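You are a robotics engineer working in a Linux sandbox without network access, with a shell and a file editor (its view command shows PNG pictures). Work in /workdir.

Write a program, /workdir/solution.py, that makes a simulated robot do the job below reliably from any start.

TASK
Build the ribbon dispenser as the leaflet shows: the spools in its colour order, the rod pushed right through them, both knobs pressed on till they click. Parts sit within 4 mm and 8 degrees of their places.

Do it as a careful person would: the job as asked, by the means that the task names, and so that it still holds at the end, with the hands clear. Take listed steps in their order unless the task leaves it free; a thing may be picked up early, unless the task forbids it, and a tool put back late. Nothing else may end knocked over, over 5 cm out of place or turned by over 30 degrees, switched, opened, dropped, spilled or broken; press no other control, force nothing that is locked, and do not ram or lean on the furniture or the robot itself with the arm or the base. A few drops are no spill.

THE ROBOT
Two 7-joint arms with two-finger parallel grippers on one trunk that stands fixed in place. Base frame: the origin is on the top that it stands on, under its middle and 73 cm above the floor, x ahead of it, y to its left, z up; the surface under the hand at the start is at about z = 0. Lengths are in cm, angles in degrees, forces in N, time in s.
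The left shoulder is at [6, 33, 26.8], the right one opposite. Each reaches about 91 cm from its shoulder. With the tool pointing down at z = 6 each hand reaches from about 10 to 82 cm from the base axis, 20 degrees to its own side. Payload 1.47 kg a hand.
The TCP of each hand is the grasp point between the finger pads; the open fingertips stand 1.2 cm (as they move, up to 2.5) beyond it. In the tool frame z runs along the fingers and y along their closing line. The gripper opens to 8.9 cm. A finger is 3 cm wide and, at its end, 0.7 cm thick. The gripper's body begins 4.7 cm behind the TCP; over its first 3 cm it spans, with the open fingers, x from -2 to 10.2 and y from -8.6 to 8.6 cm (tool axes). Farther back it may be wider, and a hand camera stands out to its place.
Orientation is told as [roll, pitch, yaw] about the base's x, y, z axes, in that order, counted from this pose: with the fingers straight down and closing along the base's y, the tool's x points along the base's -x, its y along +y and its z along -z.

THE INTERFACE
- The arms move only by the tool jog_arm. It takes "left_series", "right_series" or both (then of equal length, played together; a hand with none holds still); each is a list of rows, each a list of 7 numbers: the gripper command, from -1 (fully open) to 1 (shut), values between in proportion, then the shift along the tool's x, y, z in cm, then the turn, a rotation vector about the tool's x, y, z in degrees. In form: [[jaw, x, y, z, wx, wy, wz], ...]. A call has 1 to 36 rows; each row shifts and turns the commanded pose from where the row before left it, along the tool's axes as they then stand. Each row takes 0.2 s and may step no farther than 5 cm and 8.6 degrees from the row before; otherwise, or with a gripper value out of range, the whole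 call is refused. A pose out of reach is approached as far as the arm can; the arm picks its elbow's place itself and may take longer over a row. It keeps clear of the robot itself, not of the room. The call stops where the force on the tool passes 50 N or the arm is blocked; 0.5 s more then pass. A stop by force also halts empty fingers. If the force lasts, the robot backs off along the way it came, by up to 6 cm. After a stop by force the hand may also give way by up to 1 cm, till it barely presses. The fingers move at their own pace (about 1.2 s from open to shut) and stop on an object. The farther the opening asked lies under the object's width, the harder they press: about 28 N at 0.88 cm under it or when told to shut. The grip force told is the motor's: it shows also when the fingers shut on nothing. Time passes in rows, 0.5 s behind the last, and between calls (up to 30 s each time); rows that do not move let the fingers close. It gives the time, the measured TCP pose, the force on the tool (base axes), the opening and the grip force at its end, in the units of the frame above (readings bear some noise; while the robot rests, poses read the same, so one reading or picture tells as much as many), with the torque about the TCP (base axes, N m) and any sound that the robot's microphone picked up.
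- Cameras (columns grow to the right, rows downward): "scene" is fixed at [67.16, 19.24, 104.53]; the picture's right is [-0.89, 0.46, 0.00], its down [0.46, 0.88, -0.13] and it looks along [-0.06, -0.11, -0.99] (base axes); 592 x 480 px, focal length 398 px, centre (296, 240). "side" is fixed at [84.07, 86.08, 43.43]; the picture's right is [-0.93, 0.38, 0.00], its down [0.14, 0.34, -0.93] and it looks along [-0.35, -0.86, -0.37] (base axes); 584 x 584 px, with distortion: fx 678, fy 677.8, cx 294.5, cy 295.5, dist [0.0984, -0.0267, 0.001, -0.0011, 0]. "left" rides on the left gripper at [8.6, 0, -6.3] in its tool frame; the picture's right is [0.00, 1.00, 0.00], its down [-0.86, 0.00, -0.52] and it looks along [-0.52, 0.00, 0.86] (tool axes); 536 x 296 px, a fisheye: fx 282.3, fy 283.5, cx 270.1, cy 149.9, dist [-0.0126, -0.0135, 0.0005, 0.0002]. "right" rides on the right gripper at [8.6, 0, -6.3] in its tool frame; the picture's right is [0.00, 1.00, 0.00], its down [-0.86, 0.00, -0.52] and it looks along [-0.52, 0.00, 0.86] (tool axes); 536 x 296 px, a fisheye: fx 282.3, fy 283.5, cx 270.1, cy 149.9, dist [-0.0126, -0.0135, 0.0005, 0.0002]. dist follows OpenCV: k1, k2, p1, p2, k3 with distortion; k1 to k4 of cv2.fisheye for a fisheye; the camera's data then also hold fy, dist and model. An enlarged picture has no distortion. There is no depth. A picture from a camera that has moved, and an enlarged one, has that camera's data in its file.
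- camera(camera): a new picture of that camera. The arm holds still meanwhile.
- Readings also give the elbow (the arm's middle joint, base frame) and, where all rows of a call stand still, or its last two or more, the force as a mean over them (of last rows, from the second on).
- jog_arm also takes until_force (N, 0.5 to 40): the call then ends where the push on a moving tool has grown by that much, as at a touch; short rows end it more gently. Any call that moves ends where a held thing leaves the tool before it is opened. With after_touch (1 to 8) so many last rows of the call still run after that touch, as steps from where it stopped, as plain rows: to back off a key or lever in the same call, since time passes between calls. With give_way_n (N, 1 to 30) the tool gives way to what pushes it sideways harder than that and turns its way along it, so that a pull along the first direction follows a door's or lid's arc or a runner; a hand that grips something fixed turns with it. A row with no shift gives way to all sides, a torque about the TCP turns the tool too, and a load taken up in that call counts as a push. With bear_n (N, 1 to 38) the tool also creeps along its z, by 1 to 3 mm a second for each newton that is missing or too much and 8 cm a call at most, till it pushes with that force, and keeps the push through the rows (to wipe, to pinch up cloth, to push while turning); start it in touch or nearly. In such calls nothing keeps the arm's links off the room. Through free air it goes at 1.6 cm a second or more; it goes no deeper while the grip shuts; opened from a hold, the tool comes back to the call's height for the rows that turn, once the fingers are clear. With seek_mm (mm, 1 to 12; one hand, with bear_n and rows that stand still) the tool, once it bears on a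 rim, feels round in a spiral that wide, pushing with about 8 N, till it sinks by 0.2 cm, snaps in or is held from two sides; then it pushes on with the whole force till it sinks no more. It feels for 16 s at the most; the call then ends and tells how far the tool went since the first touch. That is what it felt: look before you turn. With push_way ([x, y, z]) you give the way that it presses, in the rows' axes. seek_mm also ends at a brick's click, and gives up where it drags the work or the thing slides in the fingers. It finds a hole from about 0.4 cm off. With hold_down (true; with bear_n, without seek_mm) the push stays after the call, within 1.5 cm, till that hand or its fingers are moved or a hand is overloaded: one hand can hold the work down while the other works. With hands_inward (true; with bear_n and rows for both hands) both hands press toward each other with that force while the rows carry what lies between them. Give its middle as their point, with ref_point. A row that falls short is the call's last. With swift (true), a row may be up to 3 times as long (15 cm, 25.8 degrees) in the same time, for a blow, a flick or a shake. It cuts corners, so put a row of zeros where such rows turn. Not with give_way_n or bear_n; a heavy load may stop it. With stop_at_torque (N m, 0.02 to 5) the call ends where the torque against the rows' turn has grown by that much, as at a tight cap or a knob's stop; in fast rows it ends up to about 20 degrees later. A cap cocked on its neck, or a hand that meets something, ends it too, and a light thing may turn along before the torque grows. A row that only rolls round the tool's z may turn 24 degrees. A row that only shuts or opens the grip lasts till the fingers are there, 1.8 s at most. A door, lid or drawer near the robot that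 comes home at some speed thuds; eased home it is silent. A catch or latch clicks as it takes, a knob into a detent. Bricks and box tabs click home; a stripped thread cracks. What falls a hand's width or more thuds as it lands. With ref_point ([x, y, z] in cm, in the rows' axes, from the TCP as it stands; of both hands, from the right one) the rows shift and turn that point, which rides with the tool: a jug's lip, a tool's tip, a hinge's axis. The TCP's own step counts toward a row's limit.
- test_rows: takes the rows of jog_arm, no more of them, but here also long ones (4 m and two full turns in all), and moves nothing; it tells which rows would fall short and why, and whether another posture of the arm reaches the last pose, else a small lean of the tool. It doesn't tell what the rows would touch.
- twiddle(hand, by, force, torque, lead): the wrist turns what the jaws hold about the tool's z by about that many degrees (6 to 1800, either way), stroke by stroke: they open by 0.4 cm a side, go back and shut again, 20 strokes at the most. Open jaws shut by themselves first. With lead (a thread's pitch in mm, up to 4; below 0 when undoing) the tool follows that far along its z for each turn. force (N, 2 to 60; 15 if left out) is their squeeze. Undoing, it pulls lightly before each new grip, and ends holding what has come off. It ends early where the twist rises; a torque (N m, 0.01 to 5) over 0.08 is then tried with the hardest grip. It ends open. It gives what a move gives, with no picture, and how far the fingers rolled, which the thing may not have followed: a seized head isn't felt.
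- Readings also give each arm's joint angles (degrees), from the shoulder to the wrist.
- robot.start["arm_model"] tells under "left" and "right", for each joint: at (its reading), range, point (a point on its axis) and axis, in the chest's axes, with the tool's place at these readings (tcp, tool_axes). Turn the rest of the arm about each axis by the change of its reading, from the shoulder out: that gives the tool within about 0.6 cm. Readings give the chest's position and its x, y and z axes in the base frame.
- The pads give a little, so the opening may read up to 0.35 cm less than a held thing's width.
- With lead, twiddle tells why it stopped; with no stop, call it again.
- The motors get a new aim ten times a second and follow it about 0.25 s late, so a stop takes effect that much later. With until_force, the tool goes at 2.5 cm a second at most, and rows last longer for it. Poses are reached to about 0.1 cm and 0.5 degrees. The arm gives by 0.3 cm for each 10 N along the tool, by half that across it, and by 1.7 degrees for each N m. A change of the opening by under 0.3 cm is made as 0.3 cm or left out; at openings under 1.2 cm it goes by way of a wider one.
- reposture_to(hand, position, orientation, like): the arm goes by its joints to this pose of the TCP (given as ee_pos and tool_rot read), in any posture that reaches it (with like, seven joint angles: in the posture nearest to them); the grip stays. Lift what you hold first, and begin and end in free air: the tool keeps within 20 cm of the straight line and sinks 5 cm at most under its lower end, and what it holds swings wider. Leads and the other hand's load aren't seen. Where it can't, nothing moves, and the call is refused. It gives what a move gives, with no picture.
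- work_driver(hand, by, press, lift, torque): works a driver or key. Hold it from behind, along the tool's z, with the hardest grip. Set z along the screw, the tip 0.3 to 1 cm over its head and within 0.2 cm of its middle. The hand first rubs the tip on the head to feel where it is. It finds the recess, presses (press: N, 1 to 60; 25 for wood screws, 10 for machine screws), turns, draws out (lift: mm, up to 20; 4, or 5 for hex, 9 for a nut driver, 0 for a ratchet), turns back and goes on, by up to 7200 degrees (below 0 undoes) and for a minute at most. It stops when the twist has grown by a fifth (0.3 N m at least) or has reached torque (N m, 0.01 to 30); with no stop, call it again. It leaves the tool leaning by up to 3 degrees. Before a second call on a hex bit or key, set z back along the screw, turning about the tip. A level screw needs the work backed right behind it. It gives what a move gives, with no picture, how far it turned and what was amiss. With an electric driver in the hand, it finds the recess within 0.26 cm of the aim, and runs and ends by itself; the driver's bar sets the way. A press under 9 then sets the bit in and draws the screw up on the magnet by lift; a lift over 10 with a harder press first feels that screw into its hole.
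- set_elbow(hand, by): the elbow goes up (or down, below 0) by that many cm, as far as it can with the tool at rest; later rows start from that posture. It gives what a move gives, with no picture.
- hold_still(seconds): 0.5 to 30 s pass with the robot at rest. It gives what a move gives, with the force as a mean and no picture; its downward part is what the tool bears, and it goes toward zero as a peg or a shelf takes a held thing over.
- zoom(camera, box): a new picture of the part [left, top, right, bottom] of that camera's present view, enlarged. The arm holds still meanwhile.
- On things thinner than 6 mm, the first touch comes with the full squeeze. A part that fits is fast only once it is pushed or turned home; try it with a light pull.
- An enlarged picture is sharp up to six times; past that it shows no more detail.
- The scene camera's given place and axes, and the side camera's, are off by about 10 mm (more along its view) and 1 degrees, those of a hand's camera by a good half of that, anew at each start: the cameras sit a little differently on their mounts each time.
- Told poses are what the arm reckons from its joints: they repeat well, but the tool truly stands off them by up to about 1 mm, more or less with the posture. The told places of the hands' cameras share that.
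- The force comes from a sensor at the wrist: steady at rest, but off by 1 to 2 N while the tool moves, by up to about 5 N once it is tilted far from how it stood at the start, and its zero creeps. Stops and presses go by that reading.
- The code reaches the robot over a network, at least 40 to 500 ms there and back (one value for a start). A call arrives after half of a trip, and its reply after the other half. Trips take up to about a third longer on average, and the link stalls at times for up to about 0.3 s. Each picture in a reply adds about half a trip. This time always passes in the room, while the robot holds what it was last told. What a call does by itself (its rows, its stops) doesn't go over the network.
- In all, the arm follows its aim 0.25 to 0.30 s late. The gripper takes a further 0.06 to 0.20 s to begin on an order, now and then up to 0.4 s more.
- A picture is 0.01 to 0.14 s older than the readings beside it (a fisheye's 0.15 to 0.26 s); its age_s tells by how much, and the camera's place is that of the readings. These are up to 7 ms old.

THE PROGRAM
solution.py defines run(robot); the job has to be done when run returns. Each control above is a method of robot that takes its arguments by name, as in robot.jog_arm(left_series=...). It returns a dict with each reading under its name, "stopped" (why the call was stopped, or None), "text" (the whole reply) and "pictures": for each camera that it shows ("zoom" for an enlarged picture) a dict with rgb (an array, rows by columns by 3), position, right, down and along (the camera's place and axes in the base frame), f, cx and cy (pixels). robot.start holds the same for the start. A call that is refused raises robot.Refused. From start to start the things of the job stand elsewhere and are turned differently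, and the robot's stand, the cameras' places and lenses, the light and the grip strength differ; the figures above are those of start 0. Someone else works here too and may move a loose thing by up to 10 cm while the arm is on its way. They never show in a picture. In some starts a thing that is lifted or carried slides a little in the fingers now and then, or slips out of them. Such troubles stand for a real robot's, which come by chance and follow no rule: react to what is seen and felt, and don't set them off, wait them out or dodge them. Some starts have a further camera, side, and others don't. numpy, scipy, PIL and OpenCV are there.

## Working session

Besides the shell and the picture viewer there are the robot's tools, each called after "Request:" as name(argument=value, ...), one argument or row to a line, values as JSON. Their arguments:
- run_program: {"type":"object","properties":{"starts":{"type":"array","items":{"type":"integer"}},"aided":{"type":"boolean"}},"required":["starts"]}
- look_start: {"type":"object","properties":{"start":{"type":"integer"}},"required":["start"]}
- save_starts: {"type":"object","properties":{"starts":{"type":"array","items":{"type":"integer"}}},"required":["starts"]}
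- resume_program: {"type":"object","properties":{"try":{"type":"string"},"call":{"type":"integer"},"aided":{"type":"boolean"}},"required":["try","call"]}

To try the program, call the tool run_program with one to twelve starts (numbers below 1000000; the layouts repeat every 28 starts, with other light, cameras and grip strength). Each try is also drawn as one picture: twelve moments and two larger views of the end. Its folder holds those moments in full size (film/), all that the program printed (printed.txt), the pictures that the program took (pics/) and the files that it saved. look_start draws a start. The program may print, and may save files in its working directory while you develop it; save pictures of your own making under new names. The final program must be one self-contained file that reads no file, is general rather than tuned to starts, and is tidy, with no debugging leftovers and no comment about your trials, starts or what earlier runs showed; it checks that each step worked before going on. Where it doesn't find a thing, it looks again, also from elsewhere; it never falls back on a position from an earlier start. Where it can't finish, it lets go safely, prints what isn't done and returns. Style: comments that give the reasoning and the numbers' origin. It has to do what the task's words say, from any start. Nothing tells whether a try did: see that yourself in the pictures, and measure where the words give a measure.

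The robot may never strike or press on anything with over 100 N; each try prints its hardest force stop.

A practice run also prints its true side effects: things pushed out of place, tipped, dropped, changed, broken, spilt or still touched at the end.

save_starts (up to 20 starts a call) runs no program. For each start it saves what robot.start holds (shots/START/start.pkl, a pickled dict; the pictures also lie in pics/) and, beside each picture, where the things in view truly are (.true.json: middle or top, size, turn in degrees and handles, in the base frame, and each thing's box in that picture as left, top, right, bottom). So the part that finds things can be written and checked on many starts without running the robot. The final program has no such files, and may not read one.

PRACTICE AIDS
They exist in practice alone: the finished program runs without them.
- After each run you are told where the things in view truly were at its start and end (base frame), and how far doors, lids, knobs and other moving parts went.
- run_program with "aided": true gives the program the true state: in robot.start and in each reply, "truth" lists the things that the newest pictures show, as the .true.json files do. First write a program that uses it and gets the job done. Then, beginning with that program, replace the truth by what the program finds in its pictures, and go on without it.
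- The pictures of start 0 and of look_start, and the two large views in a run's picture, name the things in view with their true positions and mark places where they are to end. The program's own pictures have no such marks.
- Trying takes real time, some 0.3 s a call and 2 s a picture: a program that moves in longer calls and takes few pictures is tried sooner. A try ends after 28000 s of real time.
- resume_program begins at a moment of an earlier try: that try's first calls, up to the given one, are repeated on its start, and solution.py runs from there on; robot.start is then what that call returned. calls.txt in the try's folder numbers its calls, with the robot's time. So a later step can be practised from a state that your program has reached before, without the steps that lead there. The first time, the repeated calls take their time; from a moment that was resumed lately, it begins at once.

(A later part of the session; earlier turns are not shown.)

Request:
run_program(
  starts=[2803,2831,2817,2845,2806,2807,2808,2811,2812,2813],
)

```text
start 2803: the program ran to its end; ended at 1459 s after 1019 calls; force stops 0; side effects: none; picture: runs/037_start2803/film.png
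truly, at the start (base frame, cm): dispenser end plate middle [75.0, -41.0, 4.7], turned 135.0 degrees; dispenser end plate middle [70.7, -36.7, 4.7], turned 135.0 degrees; red ribbon spool middle [79.2, -26.5, 4.0], turned 135.0 degrees; orange ribbon spool middle [44.0, 8.7, 4.0], turned 135.0 degrees; yellow ribbon spool middle [85.2, -32.5, 4.0], turned 135.0 degrees; green ribbon spool middle [50.0, 2.7, 4.0], turned 135.0 degrees; teal ribbon spool middle [76.3, -23.5, 4.0], turned 135.0 degrees; blue ribbon spool middle [38.1, 14.6, 4.0], turned 135.0 degrees; purple ribbon spool middle [88.2, -35.4, 4.0], turned 135.0 degrees; pink ribbon spool middle [41.0, 11.7, 4.0], turned 135.0 degrees; white ribbon spool middle [82.2, -29.5, 4.0], turned 135.0 degrees; black ribbon spool middle [47.0, 5.7, 4.0], turned 135.0 degrees; dispenser rod middle [60.8, -12.8, 3.1], turned 135.0 degrees; ribbon guide bar middle [65.1, -8.5, 1.6], turned 135.0 degrees; push-on knob middle [41.0, -1.4, 2.0], turned 135.0 degrees; push-on knob middle [36.1, 3.5, 2.0], turned 135.0 degrees
truly, at the end (base frame, cm): dispenser end plate middle [60.8, -30.9, 4.9], turned 135.0 degrees; dispenser end plate middle [42.6, -12.9, 4.9], turned 135.0 degrees; red ribbon spool middle [59.4, -29.3, 4.8], turned 135.0 degrees; orange ribbon spool middle [57.6, -27.7, 4.8], turned 135.0 degrees; yellow ribbon spool middle [55.9, -26.1, 4.8], turned 135.0 degrees; green ribbon spool middle [54.2, -24.4, 4.8], turned 135.0 degrees; teal ribbon spool middle [52.7, -22.6, 4.8], turned 135.0 degrees; blue ribbon spool middle [50.9, -21.1, 4.8], turned 135.0 degrees; purple ribbon spool middle [49.2, -19.5, 4.8], turned 135.0 degrees; pink ribbon spool middle [47.6, -17.7, 4.8], turned 135.0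 degrees; white ribbon spool middle [45.9, -16.1, 4.8], turned 135.0 degrees; black ribbon spool middle [44.2, -14.4, 4.8], turned 135.0 degrees; dispenser rod middle [51.6, -21.5, 4.6], turned 135.0 degrees; ribbon guide bar middle [55.3, -18.2, 4.1], turned 135.0 degrees; push-on knob middle [47.9, -10.8, 5.5], turned 119.0 degrees; push-on knob middle [62.8, -25.6, 5.5], turned 90.0 degrees
green spool: the right arm fell short: stopped in row 5 (right hand): the held thing left the tool; the commanded pose is now the measured one
teal spool: the right arm fell short: stopped in row 2 (right hand): the held thing left the tool; the commanded pose is now the measured one
The dispenser is built.

start 2831: the program ran to its end; ended at 1108 s after 818 calls; force stops 0; side effects: none; picture: runs/037_start2831/film.png
truly, at the start (base frame, cm): dispenser end plate middle [75.0, -41.0, 4.7], turned 135.0 degrees; dispenser end plate middle [70.7, -36.7, 4.7], turned 135.0 degrees; red ribbon spool middle [79.2, -26.5, 4.0], turned 135.0 degrees; orange ribbon spool middle [44.0, 8.7, 4.0], turned 135.0 degrees; yellow ribbon spool middle [85.2, -32.5, 4.0], turned 135.0 degrees; green ribbon spool middle [50.0, 2.7, 4.0], turned 135.0 degrees; teal ribbon spool middle [76.3, -23.5, 4.0], turned 135.0 degrees; blue ribbon spool middle [38.1, 14.6, 4.0], turned 135.0 degrees; purple ribbon spool middle [88.2, -35.4, 4.0], turned 135.0 degrees; pink ribbon spool middle [41.0, 11.7, 4.0], turned 135.0 degrees; white ribbon spool middle [82.2, -29.5, 4.0], turned 135.0 degrees; black ribbon spool middle [47.0, 5.7, 4.0], turned 135.0 degrees; dispenser rod middle [60.8, -12.8, 3.1], turned 135.0 degrees; ribbon guide bar middle [65.1, -8.5, 1.6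], turned 135.0 degrees; push-on knob middle [41.0, -1.4, 2.0], turned 135.0 degrees; push-on knob middle [36.1, 3.5, 2.0], turned 135.0 degrees
truly, at the end (base frame, cm): dispenser end plate middle [42.5, -12.9, 4.9], turned 135.0 degrees; dispenser end plate middle [60.7, -30.9, 4.9], turned 135.0 degrees; red ribbon spool middle [59.3, -29.2, 4.8], turned 135.0 degrees; orange ribbon spool middle [57.4, -27.8, 4.8], turned 135.0 degrees; yellow ribbon spool middle [55.9, -26.0, 4.8], turned 135.0 degrees; green ribbon spool middle [54.2, -24.3, 4.8], turned 135.0 degrees; teal ribbon spool middle [52.6, -22.6, 4.8], turned 135.0 degrees; blue ribbon spool middle [50.9, -21.0, 4.8], turned 135.0 degrees; purple ribbon spool middle [49.1, -19.4, 4.8], turned 135.0 degrees; pink ribbon spool middle [47.5, -17.7, 4.8], turned 135.0 degrees; white ribbon spool middle [45.8, -16.1, 4.8], turned 135.0 degrees; black ribbon spool middle [44.0, -14.4, 4.8], turned 135.0 degrees; dispenser rod middle [51.4, -21.7, 4.6], turned 135.0 degrees; ribbon guide bar middle [55.3, -18.2, 4.1], turned 135.0 degrees; push-on knob middle [62.8, -25.5, 5.5], turned 106.0 degrees; push-on knob middle [47.9, -10.8, 5.5], turned 132.0 degrees
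The dispenser is built.

start 2817: the program ran to its end; ended at 1523 s after 944 calls; force stops 0; side effects: none; picture: runs/037_start2817/film.png
truly, at the start (base frame, cm): dispenser end plate middle [75.0, -41.0, 4.7], turned 135.0 degrees; dispenser end plate middle [70.8, -36.7, 4.7], turned 135.0 degrees; red ribbon spool middle [79.2, -26.5, 4.0], turned 135.0 degrees; orange ribbon spool middle [44.0, 8.7, 4.0], turned 135.0 degrees; yellow ribbon spool middle [85.2, -32.5, 4.0], turned 135.0 degrees; green ribbon spool middle [50.0, 2.7, 4.0], turned 135.0 degrees; teal ribbon spool middle [76.3, -23.5, 4.0], turned 135.0 degrees; blue ribbon spool middle [38.1, 14.6, 4.0], turned 135.0 degrees; purple ribbon spool middle [88.2, -35.4, 4.0], turned 135.0 degrees; pink ribbon spool middle [41.0, 11.7, 4.0], turned 135.0 degrees; white ribbon spool middle [82.2, -29.5, 4.0], turned 135.0 degrees; black ribbon spool middle [47.0, 5.7, 4.0], turned 135.0 degrees; dispenser rod middle [60.8, -12.8, 3.1], turned 135.0 degrees; ribbon guide bar middle [65.1, -8.5, 1.6], turned 135.0 degrees; push-on knob middle [41.0, -1.4, 2.0], turned 135.0 degrees; push-on knob middle [36.1, 3.5, 2.0], turned 135.0 degrees
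truly, at the end (base frame, cm): dispenser end plate middle [42.6, -12.7, 4.9], turned 135.0 degrees; dispenser end plate middle [60.7, -30.8, 4.9], turned 135.0 degrees; red ribbon spool middle [59.2, -29.2, 4.8], turned 134.0 degrees; orange ribbon spool middle [57.3, -27.7, 4.8], turned 134.0 degrees; yellow ribbon spool middle [55.7, -26.1, 4.8], turned 134.0 degrees; green ribbon spool middle [54.0, -24.4, 4.8], turned 134.0 degrees; teal ribbon spool middle [52.4, -22.7, 4.8], turned 134.0 degrees; blue ribbon spool middle [50.6, -21.0, 4.8], turned 135.0 degrees; purple ribbon spool middle [49.1, -19.4, 4.8], turned 135.0 degrees; pink ribbon spool middle [47.4, -17.6, 4.8], turned 135.0 degrees; white ribbon spool middle [45.6, -16.0, 4.8], turned 135.0 degrees; black ribbon spool middle [44.1, -14.3, 4.8], turned 135.0 degrees; dispenser rod middle [51.4, -21.5, 4.6], turned 135.0 degrees; ribbon guide bar middle [55.3, -18.1, 4.1], turned 135.0 degrees; push-on knob middle [47.9, -10.7, 5.5], turned 120.0 degrees; push-on knob middle [62.7, -25.5, 5.5], turned 90.0 degrees
red spool: the leaflet doesn't slide as it should
first end plate: the first end plate isn't in its place yet
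rod: the rod is stuck
rod: the rod is stuck
The dispenser is built.

start 2845: the program ran to its end; ended at 105 s after 78 calls; force stops 0; side effects: none; picture: runs/037_start2845/film.png
truly, at the start (base frame, cm): dispenser end plate middle [75.0, -41.0, 4.7], turned 135.0 degrees; dispenser end plate middle [70.8, -36.7, 4.7], turned 135.0 degrees; red ribbon spool middle [79.2, -26.5, 4.0], turned 135.0 degrees; orange ribbon spool middle [44.0, 8.7, 4.0], turned 135.0 degrees; yellow ribbon spool middle [85.2, -32.5, 4.0], turned 135.0 degrees; green ribbon spool middle [50.0, 2.7, 4.0], turned 135.0 degrees; teal ribbon spool middle [76.3, -23.5, 4.0], turned 135.0 degrees; blue ribbon spool middle [38.1, 14.6, 4.0], turned 135.0 degrees; purple ribbon spool middle [88.2, -35.4, 4.0], turned 135.0 degrees; pink ribbon spool middle [41.0, 11.7, 4.0], turned 135.0 degrees; white ribbon spool middle [82.2, -29.5, 4.0], turned 135.0 degrees; black ribbon spool middle [47.0, 5.7, 4.0], turned 135.0 degrees; dispenser rod middle [60.8, -12.8, 3.1], turned 135.0 degrees; ribbon guide bar middle [65.1, -8.5, 1.6], turned 135.0 degrees; push-on knob middle [41.0, -1.4, 2.0], turned 135.0 degrees; push-on knob middle [36.1, 3.5, 2.0], turned 135.0 degrees
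truly, at the end (base frame, cm): dispenser end plate middle [75.0, -41.0, 4.7], turned 135.0 degrees; dispenser end plate middle [70.8, -36.7, 4.7], turned 135.0 degrees; red ribbon spool middle [79.2, -26.5, 4.0], turned 135.0 degrees; orange ribbon spool middle [44.0, 8.7, 4.0], turned 135.0 degrees; yellow ribbon spool middle [85.2, -32.5, 4.0], turned 135.0 degrees; green ribbon spool middle [50.0, 2.7, 4.0], turned 135.0 degrees; teal ribbon spool middle [76.3, -23.5, 4.0], turned 135.0 degrees; blue ribbon spool middle [38.1, 14.6, 4.0], turned 135.0 degrees; purple ribbon spool middle [88.2, -35.4, 4.0], turned 135.0 degrees; pink ribbon spool middle [41.0, 11.7, 4.0], turned 135.0 degrees; white ribbon spool middle [82.2, -29.5, 4.0], turned 135.0 degrees; black ribbon spool middle [47.0, 5.7, 4.0], turned 135.0 degrees; dispenser rod middle [60.8, -12.8, 3.1], turned 135.0 degrees; ribbon guide bar middle [65.1, -8.5, 1.6], turned 135.0 degrees; push-on knob middle [41.0, -1.4, 2.0], turned 135.0 degrees; push-on knob middle [36.1, 3.5, 2.0], turned 135.0 degrees
Looking again: the left camera's views of the base don't agree
Stopped: the left camera's views of the base don't agree
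Not done: all of it.

start 2806: the program ran to its end; ended at 1191 s after 709 calls; force stops 0; side effects: none; picture: runs/037_start2806/film.png
truly, at the start (base frame, cm): dispenser end plate middle [44.0, -32.0, 4.7], turned 90.0 degrees; dispenser end plate middle [44.0, -26.0, 4.7], turned 90.0 degrees; red ribbon spool middle [57.2, -24.8, 4.0], turned 90.0 degrees; orange ribbon spool middle [57.3, 25.0, 4.0], turned 90.0 degrees; yellow ribbon spool middle [57.2, -33.2, 4.0], turned 90.0 degrees; green ribbon spool middle [57.3, 16.6, 4.0], turned 90.0 degrees; teal ribbon spool middle [57.2, -20.6, 4.0], turned 90.0 degrees; blue ribbon spool middle [57.3, 33.4, 4.0], turned 90.0 degrees; purple ribbon spool middle [57.2, -37.4, 4.0], turned 90.0 degrees; pink ribbon spool middle [57.3, 29.2, 4.0], turned 90.0 degrees; white ribbon spool middle [57.2, -29.0, 4.0], turned 90.0 degrees; black ribbon spool middle [57.3, 20.8, 4.0], turned 90.0 degrees; dispenser rod middle [53.9, -2.1, 3.1], turned 90.0 degrees; ribbon guide bar middle [60.0, -2.0, 1.6], turned 90.0 degrees; push-on knob middle [48.0, 20.0, 2.0], turned 90.0 degrees; push-on knob middle [48.0, 27.0, 2.0], turned 90.0 degrees
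truly, at the end (base frame, cm): dispenser end plate middle [41.1, 10.8, 4.9], turned 90.0 degrees; dispenser end plate middle [41.1, -14.9, 4.9], turned 90.0 degrees; red ribbon spool middle [41.0, -12.7, 4.8], turned 91.0 degrees; orange ribbon spool middle [40.9, -10.3, 4.8], turned 90.0 degrees; yellow ribbon spool middle [41.1, -7.9, 4.8], turned 90.0 degrees; green ribbon spool middle [41.0, -5.6, 4.8], turned 90.0 degrees; teal ribbon spool middle [41.0, -3.2, 4.8], turned 90.0 degrees; blue ribbon spool middle [41.2, -0.9, 4.8], turned 90.0 degrees; purple ribbon spool middle [41.0, 1.5, 4.8], turned 90.0 degrees; pink ribbon spool middle [41.0, 3.8, 4.8], turned 90.0 degrees; white ribbon spool middle [41.0, 6.2, 4.8], turned 90.0 degrees; black ribbon spool middle [41.0, 8.6, 4.8], turned 90.0 degrees; dispenser rod middle [41.2, -1.6, 4.6], turned 90.0 degrees; ribbon guide bar middle [46.2, -2.1, 4.1], turned 90.0 degrees; push-on knob middle [46.2, -12.5, 5.5], turned 60.0 degrees; push-on knob middle [46.2, 8.5, 5.5], turned 60.0 degrees
red spool: the right arm fell short: stopped in row 5 (right hand): the held thing left the tool; the commanded pose is now the measured one
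The dispenser is built.

start 2807: the program ran to its end; ended at 1134 s after 624 calls; force stops 0; side effects: none; picture: runs/037_start2807/film.png
truly, at the start (base frame, cm): dispenser end plate middle [44.0, -32.0, 4.7], turned 90.0 degrees; dispenser end plate middle [44.0, -26.0, 4.7], turned 90.0 degrees; red ribbon spool middle [57.2, -24.8, 4.0], turned 90.0 degrees; orange ribbon spool middle [57.3, 25.0, 4.0], turned 90.0 degrees; yellow ribbon spool middle [57.2, -33.2, 4.0], turned 90.0 degrees; green ribbon spool middle [57.3, 16.6, 4.0], turned 90.0 degrees; teal ribbon spool middle [57.2, -20.6, 4.0], turned 90.0 degrees; blue ribbon spool middle [57.3, 33.4, 4.0], turned 90.0 degrees; purple ribbon spool middle [57.2, -37.4, 4.0], turned 90.0 degrees; pink ribbon spool middle [57.3, 29.2, 4.0], turned 90.0 degrees; white ribbon spool middle [57.2, -29.0, 4.0], turned 90.0 degrees; black ribbon spool middle [57.3, 20.8, 4.0], turned 90.0 degrees; dispenser rod middle [53.9, -2.1, 3.1], turned 90.0 degrees; ribbon guide bar middle [60.0, -2.0, 1.6], turned 90.0 degrees; push-on knob middle [48.0, 20.0, 2.0], turned 90.0 degrees; push-on knob middle [48.0, 27.0, 2.0], turned 90.0 degrees
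truly, at the end (base frame, cm): dispenser end plate middle [41.0, -14.9, 4.9], turned 90.0 degrees; dispenser end plate middle [41.1, 10.7, 4.9], turned 90.0 degrees; red ribbon spool middle [41.1, -12.7, 4.8], turned 90.0 degrees; orange ribbon spool middle [40.9, -10.4, 4.8], turned 90.0 degrees; yellow ribbon spool middle [41.1, -8.0, 4.8], turned 90.0 degrees; green ribbon spool middle [41.0, -5.7, 4.8], turned 90.0 degrees; teal ribbon spool middle [40.9, -3.2, 4.8], turned 90.0 degrees; blue ribbon spool middle [41.0, -0.9, 4.8], turned 90.0 degrees; purple ribbon spool middle [41.1, 1.4, 4.8], turned 90.0 degrees; pink ribbon spool middle [40.9, 3.9, 4.8], turned 90.0 degrees; white ribbon spool middle [40.9, 6.1, 4.8], turned 90.0 degrees; black ribbon spool middle [41.2, 8.5, 4.8], turned 90.0 degrees; dispenser rod middle [41.1, -1.8, 4.6], turned 90.0 degrees; ribbon guide bar middle [46.3, -2.2, 4.1], turned 90.0 degrees; push-on knob middle [46.3, 8.4, 5.5], turned 75.0 degrees; push-on knob middle [46.2, -12.6, 5.5], turned 45.0 degrees
The dispenser is built.

start 2808: the program ran to its end; ended at 845 s after 512 calls; force stops 0; side effects: none; picture: runs/037_start2808/film.png
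truly, at the start (base frame, cm): dispenser end plate middle [44.0, -32.0, 4.7], turned 90.0 degrees; dispenser end plate middle [44.0, -26.0, 4.7], turned 90.0 degrees; red ribbon spool middle [57.2, -24.8, 4.0], turned 90.0 degrees; orange ribbon spool middle [57.3, 25.0, 4.0], turned 90.0 degrees; yellow ribbon spool middle [57.2, -33.2, 4.0], turned 90.0 degrees; green ribbon spool middle [57.3, 16.6, 4.0], turned 90.0 degrees; teal ribbon spool middle [57.2, -20.6, 4.0], turned 90.0 degrees; blue ribbon spool middle [57.3, 33.4, 4.0], turned 90.0 degrees; purple ribbon spool middle [57.2, -37.4, 4.0], turned 90.0 degrees; pink ribbon spool middle [57.3, 29.2, 4.0], turned 90.0 degrees; white ribbon spool middle [57.2, -29.0, 4.0], turned 90.0 degrees; black ribbon spool middle [57.3, 20.8, 4.0], turned 90.0 degrees; dispenser rod middle [53.9, -2.1, 3.1], turned 90.0 degrees; ribbon guide bar middle [60.0, -2.0, 1.6], turned 90.0 degrees; push-on knob middle [48.0, 20.0, 2.0], turned 90.0 degrees; push-on knob middle [48.0, 27.0, 2.0], turned 90.0 degrees
truly, at the end (base frame, cm): dispenser end plate middle [41.0, -14.9, 4.9], turned 90.0 degrees; dispenser end plate middle [41.1, 10.7, 4.9], turned 90.0 degrees; red ribbon spool middle [41.0, -12.6, 4.8], turned 90.0 degrees; orange ribbon spool middle [41.1, -10.4, 4.8], turned 90.0 degrees; yellow ribbon spool middle [41.0, -8.0, 4.8], turned 90.0 degrees; green ribbon spool middle [41.1, -5.6, 4.8], turned 90.0 degrees; teal ribbon spool middle [41.1, -3.3, 4.8], turned 90.0 degrees; blue ribbon spool middle [41.1, -0.9, 4.8], turned 90.0 degrees; purple ribbon spool middle [41.1, 1.5, 4.8], turned 90.0 degrees; pink ribbon spool middle [41.0, 3.8, 4.8], turned 90.0 degrees; white ribbon spool middle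 [41.1, 6.1, 4.8], turned 90.0 degrees; black ribbon spool middle [40.9, 8.6, 4.8], turned 90.0 degrees; dispenser rod middle [41.1, -1.7, 4.6], turned 90.0 degrees; ribbon guide bar middle [58.6, 0.7, 1.6], turned 90.0 degrees; push-on knob middle [48.0, 20.0, 2.0], turned 90.0 degrees; push-on knob middle [48.0, 27.0, 2.0], turned 90.0 degrees
guide bar: the guide bar isn't where it should be
Stopped: the guide bar or its place is out of reach
Not done: guide bar, first knob, second knob.

start 2811: the program ran to its end; ended at 1266 s after 780 calls; force stops 0; side effects: none; picture: runs/037_start2811/film.png
truly, at the start (base frame, cm): dispenser end plate middle [44.0, -32.0, 4.7], turned 90.0 degrees; dispenser end plate middle [44.0, -26.0, 4.7], turned 90.0 degrees; red ribbon spool middle [57.3, -24.8, 4.0], turned 90.0 degrees; orange ribbon spool middle [57.3, 25.0, 4.0], turned 90.0 degrees; yellow ribbon spool middle [57.3, -33.2, 4.0], turned 90.0 degrees; green ribbon spool middle [57.3, 16.6, 4.0], turned 90.0 degrees; teal ribbon spool middle [57.3, -20.6, 4.0], turned 90.0 degrees; blue ribbon spool middle [57.3, 33.4, 4.0], turned 90.0 degrees; purple ribbon spool middle [57.3, -37.4, 4.0], turned 90.0 degrees; pink ribbon spool middle [57.3, 29.2, 4.0], turned 90.0 degrees; white ribbon spool middle [57.3, -29.0, 4.0], turned 90.0 degrees; black ribbon spool middle [57.3, 20.8, 4.0], turned 90.0 degrees; dispenser rod middle [53.9, -2.0, 3.1], turned 90.0 degrees; ribbon guide bar middle [60.0, -2.0, 1.6], turned 90.0 degrees; push-on knob middle [48.0, 20.0, 2.0], turned 90.0 degrees; push-on knob middle [48.0, 27.0, 2.0], turned 90.0 degrees
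truly, at the end (base frame, cm): dispenser end plate middle [40.9, 10.7, 4.9], turned 90.0 degrees; dispenser end plate middle [41.0, -14.9, 4.9], turned 90.0 degrees; red ribbon spool middle [41.0, -12.7, 4.8], turned 90.0 degrees; orange ribbon spool middle [40.8, -10.3, 4.8], turned 90.0 degrees; yellow ribbon spool middle [40.9, -8.0, 4.8], turned 90.0 degrees; green ribbon spool middle [40.9, -5.5, 4.8], turned 90.0 degrees; teal ribbon spool middle [40.9, -3.2, 4.8], turned 90.0 degrees; blue ribbon spool middle [40.9, -0.9, 4.8], turned 90.0 degrees; purple ribbon spool middle [41.0, 1.4, 4.8], turned 90.0 degrees; pink ribbon spool middle [41.1, 3.9, 4.8], turned 90.0 degrees; white ribbon spool middle [41.0, 6.2, 4.8], turned 90.0 degrees; black ribbon spool middle [40.9, 8.5, 4.8], turned 90.0 degrees; dispenser rod middle [41.1, -1.7, 4.6], turned 90.0 degrees; ribbon guide bar middle [46.1, -2.1, 4.1], turned 90.0 degrees; push-on knob middle [46.2, -12.6, 5.5], turned 67.0 degrees; push-on knob middle [46.2, 8.4, 5.5], turned 62.0 degrees
orange spool: the orange spool isn't in its place yet
pink spool: the pink spool isn't in its place yet
black spool: the black spool isn't in its place yet
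The dispenser is built.

start 2812: the program ran to its end; ended at 961 s after 577 calls; force stops 0; side effects: none; picture: runs/037_start2812/film.png
truly, at the start (base frame, cm): dispenser end plate middle [44.0, -32.0, 4.7], turned 90.0 degrees; dispenser end plate middle [44.0, -26.0, 4.7], turned 90.0 degrees; red ribbon spool middle [57.3, -24.8, 4.0], turned 90.0 degrees; orange ribbon spool middle [57.3, 25.0, 4.0], turned 90.0 degrees; yellow ribbon spool middle [57.3, -33.2, 4.0], turned 90.0 degrees; green ribbon spool middle [57.3, 16.6, 4.0], turned 90.0 degrees; teal ribbon spool middle [57.3, -20.6, 4.0], turned 90.0 degrees; blue ribbon spool middle [57.3, 33.4, 4.0], turned 90.0 degrees; purple ribbon spool middle [57.3, -37.4, 4.0], turned 90.0 degrees; pink ribbon spool middle [57.3, 29.2, 4.0], turned 90.0 degrees; white ribbon spool middle [57.3, -29.0, 4.0], turned 90.0 degrees; black ribbon spool middle [57.3, 20.8, 4.0], turned 90.0 degrees; dispenser rod middle [53.9, -2.0, 3.1], turned 90.0 degrees; ribbon guide bar middle [60.0, -2.0, 1.6], turned 90.0 degrees; push-on knob middle [48.0, 20.0, 2.0], turned 90.0 degrees; push-on knob middle [48.0, 27.0, 2.0], turned 90.0 degrees
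truly, at the end (base frame, cm): dispenser end plate middle [41.2, -14.8, 4.9], turned 90.0 degrees; dispenser end plate middle [41.1, 10.8, 4.9], turned 90.0 degrees; red ribbon spool middle [41.1, -12.7, 4.8], turned 90.0 degrees; orange ribbon spool middle [41.1, -10.3, 4.8], turned 90.0 degrees; yellow ribbon spool middle [41.2, -7.9, 4.8], turned 90.0 degrees; green ribbon spool middle [41.0, -5.6, 4.8], turned 90.0 degrees; teal ribbon spool middle [41.0, -3.2, 4.8], turned 90.0 degrees; blue ribbon spool middle [41.0, -0.8, 4.8], turned 90.0 degrees; purple ribbon spool middle [41.2, 1.5, 4.8], turned 90.0 degrees; pink ribbon spool middle [41.0, 3.8, 4.8], turned 90.0 degrees; white ribbon spool middle [41.1, 6.2, 4.8], turned 90.0 degrees; black ribbon spool middle [41.0, 8.6, 4.8], turned 90.0 degrees; dispenser rod middle [41.1, -1.6, 4.6], turned 90.0 degrees; ribbon guide bar middle [46.2, -2.1, 4.1], turned 90.0 degrees; push-on knob middle [46.3, -12.5, 5.5], turned 60.0 degrees; push-on knob middle [46.3, 8.5, 5.5], turned 60.0 degrees
The dispenser is built.

start 2813: the program ran to its end; ended at 1169 s after 815 calls; force stops 0; side effects: none; picture: runs/037_start2813/film.png
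truly, at the start (base frame, cm): dispenser end plate middle [44.0, -32.0, 4.7], turned 90.0 degrees; dispenser end plate middle [44.0, -26.0, 4.7], turned 90.0 degrees; red ribbon spool middle [57.3, -24.8, 4.0], turned 90.0 degrees; orange ribbon spool middle [57.3, 25.0, 4.0], turned 90.0 degrees; yellow ribbon spool middle [57.3, -33.2, 4.0], turned 90.0 degrees; green ribbon spool middle [57.3, 16.6, 4.0], turned 90.0 degrees; teal ribbon spool middle [57.3, -20.6, 4.0], turned 90.0 degrees; blue ribbon spool middle [57.3, 33.4, 4.0], turned 90.0 degrees; purple ribbon spool middle [57.3, -37.4, 4.0], turned 90.0 degrees; pink ribbon spool middle [57.3, 29.2, 4.0], turned 90.0 degrees; white ribbon spool middle [57.3, -29.0, 4.0], turned 90.0 degrees; black ribbon spool middle [57.3, 20.8, 4.0], turned 90.0 degrees; dispenser rod middle [53.9, -2.0, 3.1], turned 90.0 degrees; ribbon guide bar middle [60.0, -2.0, 1.6], turned 90.0 degrees; push-on knob middle [48.0, 20.0, 2.0], turned 90.0 degrees; push-on knob middle [48.0, 27.0, 2.0], turned 90.0 degrees
truly, at the end (base frame, cm): dispenser end plate middle [41.0, -14.9, 4.9], turned 90.0 degrees; dispenser end plate middle [41.0, 10.7, 4.9], turned 90.0 degrees; red ribbon spool middle [41.1, -12.8, 4.8], turned 90.0 degrees; orange ribbon spool middle [40.9, -10.4, 4.8], turned 90.0 degrees; yellow ribbon spool middle [40.9, -8.1, 4.8], turned 90.0 degrees; green ribbon spool middle [41.0, -5.6, 4.8], turned 90.0 degrees; teal ribbon spool middle [40.9, -3.3, 4.8], turned 90.0 degrees; blue ribbon spool middle [41.0, -0.8, 4.8], turned 90.0 degrees; purple ribbon spool middle [41.1, 1.4, 4.8], turned 90.0 degrees; pink ribbon spool middle [40.9, 3.8, 4.8], turned 90.0 degrees; white ribbon spool middle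 [41.1, 6.1, 4.8], turned 90.0 degrees; black ribbon spool middle [41.0, 8.6, 4.8], turned 90.0 degrees; dispenser rod middle [41.0, -1.7, 4.6], turned 90.0 degrees; ribbon guide bar middle [46.2, -2.1, 4.1], turned 90.0 degrees; push-on knob middle [46.3, 8.4, 5.5], turned 75.0 degrees; push-on knob middle [46.2, -12.6, 5.5], turned 45.0 degrees
teal spool: the right arm fell short: stopped in row 2 (right hand): the held thing left the tool; the commanded pose is now the measured one
The dispenser is built.
```

```bash
cd /workdir; sed -n '/== guide bar 0/,$p' runs/037_start2808/log.txt | cut -c1-220; echo; cut -c1-200 runs/037_start2845/log.txt | head -50; grep -c leant runs/037*/log.txt
```

```text
== guide bar 0 call 488 t 803.6
 off guide bar 13.72 -2.5
plan guide bar right 6.79 (([-0.01,  0.02,  0.  ]), (57.289896443004864)) (([ 0.,  0., -0.]), (49.18594723858189)) 8 2
measure guide bar 0.2 [60.16 -1.76  1.58] [ 0.32  0.4  -0.    0.01  0.    0.37]
MISHAP the guide bar isn't where it should be 495
== guide bar 1 call 496 t 819.3
examine guide bar 0.41 [18.9  -0.27 -1.86  1.51 92.54  1.49]
   colours [([ 4.47, -0.  ,  0.  ]), ([ 4.53, -0.01, -0.  ]), ([4.47, 0.15, 0.3 ])]
 off guide bar 14.48 -1.57
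END 512 844.6 [0, 0]

  repostured right [ -81.2   45.9  110.3  119.3  -42.5   82.9 -136.6] [ -82.5   43.4  110.2  119.6  -40.5   81.3 -138.1] [ 13.32 -51.01  49.3 ]
  repostured right [ -82.5   43.4  110.2  119.6  -40.5   81.3 -138.1] [ -82.5   43.5  110.2  119.6  -40.5   81.3 -138.1] [ 13.32 -51.01  49.3 ]
  repostured right [ -82.5   43.5  110.2  119.6  -40.5   81.3 -138.1] [ -83.    42.6  110.2  119.7  -39.9   80.7 -138.7] [ 13.13 -50.8   49.62]
  repostured right [ -83.    42.6  110.2  119.7  -39.9   80.7 -138.7] [ -83.5   41.9  110.2  119.8  -39.2   80.2 -139.2] [ 13.   -50.51  49.79]
  repostured right [ -93.8   31.9  118.4  101.1  -27.5   94.8 -114.6] [ -88.8   36.9  118.   100.6  -32.1   97.5 -110.6] [ 10.98 -48.49  51.7 ]
  repostured right [ -88.8   36.9  118.   100.6  -32.1   97.5 -110.6] [ -88.8   36.9  118.   100.5  -32.    97.5 -110.6] [ 10.9  -48.5   51.71]
  repostured right [ -88.8   36.9  118.   100.5  -32.    97.5 -110.6] [ -88.9   36.9  118.   100.5  -32.    97.5 -110.6] [ 10.9  -48.5   51.71]
  repostured right [ -88.9   36.9  118.   100.5  -32.    97.5 -110.6] [ -88.8   36.9  118.   100.5  -32.    97.5 -110.6] [ 10.9  -48.5   51.71]
  repostured right [ -88.8   36.9  118.   100.5  -32.    97.5 -110.6] [ -88.8   36.9  118.   100.5  -32.    97.5 -110.6] [ 10.9  -48.5   51.71]
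  repostured right [-109.2   27.5  117.8  100.6  -23.8   92.7  -60.2] [-100.5   36.   116.7   99.8  -31.6   97.   -53.7] [  7.81 -48.91  51.9 ]
  repostured right [-100.5   36.   116.7   99.8  -31.6   97.   -53.7] [-100.6   35.9  116.7   99.7  -31.5   97.   -53.8] [  7.81 -48.91  51.9 ]
  repostured right [-100.6   35.9  116.7   99.7  -31.5   97.   -53.8] [-101.5   35.   116.7   99.9  -30.7   96.5  -54.5] [  7.58 -48.48  52.2 ]
  repostured right [-101.5   35.   116.7   99.9  -30.7   96.5  -54.5] [-101.4   35.   116.7   99.9  -30.7   96.5  -54.5] [  7.6  -48.48  52.1 ]
  repostured right [-101.4   35.   116.7   99.9  -30.7   96.5  -54.5] [-102.3   34.1  116.7  100.   -29.8   96.   -55.2] [  7.49 -48.09  52.4 ]
  repostured right [-115.3   20.6  108.6   95.9  -19.7   90.9   -5.9] [-112.    24.5  108.3   95.6  -23.4   92.2   -3.1] [  6.6  -44.7   54.19]
  repostured right [-112.    24.5  108.3   95.6  -23.4   92.2   -3.1] [-113.    23.2  108.3   95.7  -22.1   91.7   -4.1] [  6.71 -44.19  54.42]
  repostured right [-113.    23.2  108.3   95.7  -22.1   91.7   -4.1] [-60.9  -5.2  36.5  96.5   3.2  87.6 -24.9] [  9.5  -32.89  56.4 ]
  repostured right [-60.9  -5.2  36.5  96.5   3.2  87.6 -24.9] [-38.9  -4.2  15.9  96.5   1.2  87.5 -23.2] [  9.1  -33.71  56.41]
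  repostured right [-38.9  -4.2  15.9  96.5   1.2  87.5 -23.2] [-26.4  -4.    4.1  96.5   0.3  87.5 -22.5] [  9.01 -34.1   56.38]
  repostured right [  9.5  22.8  29.4  64.5 -11.   95.4  35.7] [18.6 21.4 15.9 64.7 -5.7 94.8 32.8] [ 20.08 -26.7   52.3 ]
  repostured right [18.6 21.4 15.9 64.7 -5.7 94.8 32.8] [27.6 20.8  3.  64.7 -1.1 94.6 30.1] [ 19.4  -25.7   52.29]
calib left [0.0, 0.0, 0.0, -0.0, 0.0, -0.0, 53.048, -23.062, 45.077] 2.75 []
calib left [0.0, 0.0, 0.0, -0.0, 0.0, -0.0, 53.05, -23.046, 44.807] 2.74 []
END 78 104.9 [0, 0]
runs/037_start2803/log.txt:0
runs/037_start2806/log.txt:0
runs/037_start2807/log.txt:0
runs/037_start2808/log.txt:0
runs/037_start2811/log.txt:0
runs/037_start2812/log.txt:0
runs/037_start2813/log.txt:0
runs/037_start2817/log.txt:0
runs/037_start2831/log.txt:0
runs/037_start2845/log.txt:0
```

```bash
cd /workdir && cat src/h_find.py
```

```text
# --------------------------------------------------------------------------------------------------
# Finding the base, the leaflet and the parts
# --------------------------------------------------------------------------------------------------

CELL = 10  # of a search: within it a part looks much the same from the camera
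OVER_THE_MAT = grid(range(-3, 20, CELL), range(-35, 36, CELL), [-BASE_HEIGHT])
OVER_THE_TABLE = grid(range(-28, 23, CELL), range(-85, 86, CELL), [-BASE_HEIGHT])  # as far as the arms reach
RIBBON_BAND = np.vstack([apply(turn(Y, spin), grid([2.31], spread(0.35, 0.35), [0])) for spin in range(0, 360, 10)])
SEEN = 0.4  # a fit of this quality is no chance: true ones have 0.55 to 0.85, false ones under 0.3


def fallen(board):
    """Whether the leaflet lies on its back: board and foot then form a tent."""
    return board[2, 2] < 0


def read_order(view, board):
    """The colours in the leaflet's drawing from above, from the rod's tip to its handle; None if they aren't plain."""
    swatch = grid([0], spread(0.15, 0.15), spread(0.8, 0.4))
    paper, *colours = (view.colour(apply(board, spots))
                       for spots in [LEAFLET_PAPER, *[swatch + spot for spot in LEAFLET_SPOOLS]])
    if any(colour is None for colour in [paper, *colours]):
        return None
    names = name_ribbons(colours - paper + (0.85, 0, 0), list(RIBBONS))  # paper is that much brighter than the mat
    return list(names.values()) if len(names) == len(colours) else None


class Finder(Bench):
    def __init__(self, robot):
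        super().__init__(robot)
        self.first_view = None  # the scene camera's, with its true pose

    # ---- Views

    def overview(self):
        """The scene camera's view with the hands out of it, pieced together three times as large."""
        for hand in self.hands:
            self.park(hand)
        whole = self.robot.camera(camera="scene")["pictures"]["scene"]
        third = np.array(whole["rgb"].shape[1::-1]) / 3
        boxes = [np.r_[np.floor(third * tile), np.ceil(third * tile + third - 0.01)] for tile in np.ndindex(3, 3)]
        zooms = [self.robot.zoom(camera="scene", box=box.astype(int).tolist())["pictures"]["zoom"] for box in boxes]
        return View(mosaic(whole, zooms, 3), told_camera(whole))

    def high_views(self):
        """The hands' views from a height that is safe while nothing is known yet."""
        for aside, hand in itertools.product((5, 25), self.hands):
            self.away.discard(hand)
            hand.move(shift(55, aside * np.sign(hand.shoulder[1]), PARK_HEIGHT) @ FINGERS_DOWN)
            view = hand.look()
            self.park(hand)
            yield view

    def sweep(self, xs=(12, -4), ys=(-27, 0, 27), distance=34):
        """The hands' views of these spots; by default those of the mat, piece by piece."""
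        for x, y in itertools.product(xs, ys):
            spot = apply(self.base.frame, (x, y, 0))
            hand = self.nearest_hand(spot)
            if self.go_and_see(hand, spot, self.yaws(0, 45, -45, 180), (-20, -30, 0), distance):
                yield hand.look()

    def surveys(self):
        """New views, each with the cells to search in it, the most promising first.

        The scene camera's also tells whether the base or the leaflet has been moved.
        """
        if self.first_view:
            view = self.overview()
            view.camera = self.first_view.camera
            base = self.see_base(view, 0.01)
            if base.quality > SEEN and max(np.divide(apart(base.frame, self.base.frame), (0.25, 0.7))) > 1:
                self.move_base(base.frame @ inverse(self.base.frame))
            self.see_leaflet(view, self.leaflet[0].frame)
            for view.earlier, cells in ((self.first_view, OVER_THE_TABLE), (None, OVER_THE_MAT)):
                yield view, cells
        for view in itertools.chain(self.sweep(), self.sweep((8, -16), (-60, 60), 42)):
            middle = view.eye - view.camera[:3, 2] * view.eye[2] / view.camera[2, 2]
            yield view, OVER_THE_TABLE[np.linalg.norm(apply(self.base.frame, OVER_THE_TABLE) - middle, axis=1) < 30]

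    # ---- The base and the leaflet

    def see_base(self, view, doubt):
        """The base in the scene camera's view, whose height and tilt may be off by doubt cm and degrees."""
        fits = []
        for guess in filter(None, (self.base, find_base(view))):
            ray = (guess.point - view.eye) / (guess.point - view.eye)[2]
            frames = [pose((height - guess.point[2]) * ray) @ guess.frame @ turn(Z, spin)
                      for height in self.base.point[2] + spread(4 * doubt, 1) for spin in spread(1, 0.5)]
            fits.append(best_fit(BASE, frames, grid(spread(0.8, 0.1), spread(0.8, 0.1), [0]), [view],
                                 (1, 1, 2 * doubt, doubt, doubt, 1), self.things(self.base), blur=0.1))
        fit = max(fits, key=lambda fit: fit.quality)
        view.grey = mat_hue(view, fit.frame)
        return fit

    def set_leaflet(self, board, doubt=0):
        """While its place is in doubt, it stands in the way at all the corners of that range."""
        offsets = np.unique(grid((-doubt, doubt), (-doubt, doubt), [doubt / 2]), axis=0)
        self.leaflet = [Thing(shape, pose(offset) @ frame) for offset in offsets
                        for shape, frame in ((LEAFLET, board), (LEAFLET_FOOT, board @ LEAFLET_TO_FOOT))]

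    def see_leaflet(self, view, guess):
        pivot, tilt, offsets = pose(guess[:3, 3]), 0, grid(*[spread(2, 0.4)] * 3)
        if fallen(guess):  # it may be propped up on other things, or have been slid
            tilt, offsets = 4, grid(*[spread(6, 0.5)] * 2, (LEAFLET_FALLEN - guess)[2, 3] + spread(0.5, 0.5))
        frames = [pivot @ turn(angles) @ inverse(pivot) @ guess
                  for angles in grid(spread(tilt, 2), spread(tilt, 2), spread(2 * tilt, 2))]
        slack = (1, 1, 1, 0.5 + tilt / 2, 0.5 + tilt / 2, 2)
        fit = best_fit(LEAFLET, frames, offsets, [view], slack, blur=0.25, pivot=pivot)
        log('leaflet', fit.quality, fit.point)
        fit = fit if fit.quality > SEEN else find_leaflet(view)
        if fit:
            self.set_leaflet(fit.frame)
        return fit

    def colour_order(self, views, board):
        """As the leaflet shows it in these views, or else from near by."""
        def close_views():
            spot = apply(board, LEAFLET_SPOOLS[4])
            for hand in self.hands:
                if self.go_and_see(hand, spot, [heading(board[:3, 1]) + yaw for yaw in (-90, 90)], (15, 0), 32):
                    yield hand.look()

        for view in itertools.chain(views, close_views()):
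            if (fit := self.see_leaflet(view, board)) and (colours := read_order(view, fit.frame)):
                return colours
        raise Mishap("the leaflet can't be read")

    # ---- The first survey

    def take_stock(self):
        view, self.holders, self.parts = self.overview(), [], []
        self.base.frame, board = (self.roughly(find, view) for find in (find_base, find_leaflet))
        self.ground = [Thing(shape, self.base.frame) for shape in (MAT, TABLE)]
        self.set_leaflet(board, doubt=2.5)  # as far as the scene camera's told pose may lead astray
        self.calibrate(self.hands[0])

        seen, views = self.see_base(view, 1), []
        log('align', seen.quality, difference(self.base.frame, seen.frame))
        if seen.quality > SEEN:
            correction = self.base.frame @ inverse(seen.frame)
            view.camera, board = correction @ view.camera, correction @ board
            self.first_view, views = view, [view]
        self.parts = parts_in_order(self.colour_order(views, board))
        self.calibrate(self.hands[1])

        wanted = [RACK, RACK, PLATE_STAND, ROD_RESTS]
        for view in itertools.chain(views, self.sweep()):
            wanted = [holder for holder in wanted if not self.find_holder(view, holder)]
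            self.find_loose_parts(view)
            if not wanted:
                break

    def roughly(self, find, view):
        for fit in filter(None, map(find, itertools.chain([view], self.high_views()))):
            return fit.frame
        raise Mishap("the base or the leaflet is nowhere to be seen")

    def find_holder(self, view, holder):
        """Notes the holder, and the parts that its slots are seen to hold; False if it isn't in view."""
        def contents(block):
            slots = [Thing(holder.part, block.frame @ pose(slot)) for slot in holder.slots]
            return [Fit(slot.shape, slot.frame, [view], (0.1, 0.1, 0.02, 0.3, 0.3, 1),
                        [*self.things(), block, *[other for other in slots if other is not slot]]) for slot in slots]

        fits = self.search(view, holder.filled, all_round(0, [0], 2.5, holder.sweep), OVER_THE_MAT, "beech")
        log('holder', [(round(float(f.quality), 2), f.point) for f in fits[:2]])
        if not fits:
            return False
        # A rack fits nearly as well one slot farther on, but then an end slot is empty.
        self.holders.append(max((Thing(holder.shape, fit.frame) for fit in fits),
                                key=lambda block: sum(fit.quality for fit in contents(block))))
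        fits = [fit for fit in contents(self.holders[-1]) if fit.quality > SEEN]
        log('  slots', [round(float(f.quality), 2) for f in fits])
        parts = [part for part in self.parts if part.shape is holder.part and part.frame is None]
        pairs = zip(parts, fits)
        if holder is RACK:
            paints = {part.paint: part for part in parts}
            mat = view.colour(apply(self.holders[-1].frame, grid((-4.5, 4.5), spread(9, 1), [0])))[0]
            colours = [view.colour(apply(fit.frame, RIBBON_BAND), fits + self.holders) - (mat, 0, 0) for fit in fits]
            pairs = [(paints[name], fits[index]) for index, name in name_ribbons(colours, list(paints)).items()]
        for part, fit in pairs:
            part.frame, part.home = fit.frame, inverse(self.base.frame) @ fit.frame
        return True

    def find_loose_parts(self, view):
        for part in self.parts:
            if part.kind in (BARS, KNOBS) and part.frame is None:
                upright = [rest for rest in part.kind.rests if rest[2, 2] > 0.99]
                for fit in self.search(view, part.shape, upright, OVER_THE_MAT, part.paint)[:1]:
                    part.frame, part.home = fit.frame, inverse(self.base.frame) @ fit.frame
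                    log('loose', part.name, fit.quality, fit.point)

    # ---- Searching

    def search(self, view, shape, lies, cells, paint, rise=0):
        """Where the shape is seen to lie in one of these ways, apart from all that is known; the surest first.

        It may lie on other things, up to rise cm nearer to the camera.
        """
        view.discount(self.things())
        offsets = grid(spread(CELL / 2 + 0.1, 0.3), spread(CELL / 2 + 0.1, 0.3), [0]) @ self.base.frame[:3, :3].T
        likely, tried, fits = [], [], []
        for cell in cells:
            cell = self.base.frame @ pose(cell)
            if sample(view.heeded, view.project(cell[:3, 3] + offsets)[None]).any():
                likely += scan(shape, [cell @ lie for lie in lies], offsets, [view], 0.18, paint=paint, peaks=2)[:20]
        for _, frame in sorted(likely, key=lambda entry: -entry[0]):
            if len(fits) < 8 and sum(apart(frame, other)[0] < 1.5 for other in tried) < 2 and self.vacant(shape, frame):
                tried.append(frame)
                frame = self.on_top(shape, frame, unit(view.eye - frame[:3, 3]), rise)
                fits.append(Fit(shape, frame, [view], (0.3, 0.3, 0.03, 0.3, 0.3, 4), self.things(),
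                                reach=0.3, pivot=pose(frame[:3, 3])))
        view.discount([])
        log('  search', [round(float(f.quality), 2) for f in fits])
        return sorted((fit for fit in fits if fit.quality > SEEN), key=lambda fit: -fit.quality)

    def vacant(self, shape, frame):
        """Whether it may lie there: no known part that looks like it takes up a good share of its room."""
        skin = apply(frame, some_of(shape.skin, 60))
        return all(np.mean(part.distances(skin) < 0.1) < 0.35 for part in self.parts
                   if part.frame is not None and (part.shape is shape or part.paint == shape.paint))

    def on_top(self, shape, frame, ray, rise):
        """The pose, moved along the ray till it lies within no known thing."""
        skin = apply(frame, some_of(shape.skin, 60))
        free = (step for step in np.arange(0, rise, 0.3)
                if all(thing.distance(skin + step * ray) > -0.25 for thing in self.things()))
        return pose(next(free, 0) * ray) @ frame

    def examine(self, part, guess, ray=None):
        """Looks from three sides whether the part is about there, or some way along the ray; notes how it lies."""
        bounds, skin = part.shape.bounds, some_of(part.shape.skin, 60)
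        centre, views = apply(guess, bounds.centre), []
        hand = self.nearest_hand(centre)
        for roll in (-80, 0, 80):
            yaws = [heading(centre - hand.shoulder) + share * roll for share in (1, 0.5, 1.5)]
            if self.go_and_see(hand, centre, yaws, (0, -20, -40), 19 + 1.2 * bounds.half.max()):
                views.append(hand.look(surroundings(apply(guess, skin), 2)))
        if len(views) < 2:
            return False
        frames = [pose(centre, (self.base.frame @ lie)[:3, :3]) @ pose(-bounds.centre)
                  for lie in part.kind.rests + part.kind.leanings]
        frames = [frame for frame in frames if Thing(part.shape, guess).distances(apply(frame, skin)).max() < 2.2]
        depths = spread(0.9, 0.3)[:, None] * Z if ray is None else spread(2.7, 0.3)[:, None] * unit(ray)
        offsets = (grid(spread(0.6, 0.2), spread(0.6, 0.2), [0]) + depths[:, None]).reshape(-1, 3)
        slack = (0.5, 0.5, 0.5, 10, 10, 10)
        fit = best_fit(part.shape, [guess, *frames], offsets, views, slack, self.things(), tries=8)
        log('examine', part.name, fit.quality, difference(self.base.frame, fit.frame))
        colours = [view.colour(apply(fit.frame, part.shape.painted), [fit, *self.things()]) for view in views]
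        hue, slack = PAINTS[part.paint]
        log('   colours', colours)
        if (fit.quality < SEEN or not self.vacant(part.shape, fit.frame)
                or all(colour is None or np.linalg.norm(colour[1:] - hue) > slack + 0.12 for colour in colours)):
            return False
        part.frame = fit.frame
        return True

    def locate(self, part):
        """Finds a part that may have been moved or have fallen."""
        kind, last, part.frame, tried = part.kind, part.frame, None, []
        if last is not None and self.examine(part, last):
            return
        for count, (view, cells) in enumerate(self.surveys()):
            for lies, paint in ((kind.rests, part.paint), (kind.leanings, part.paint), (kind.rests, None)):
                for fit in self.search(view, part.shape, lies, cells, paint, rise=9)[:3]:
                    if all(apart(fit.frame, other)[0] > 1.5 for other in tried):
                        tried.append(fit.frame)
                        if self.examine(part, fit.frame, fit.point - view.eye):
                            return
            # Between its neighbours, little of it shows from far.
            if count == 0 and any(self.examine(part, self.base.frame @ place)
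                                  for place in (part.seat, part.home) if place is not None):
                return
        raise Lost(f"the {part.name} is nowhere to be seen")
```

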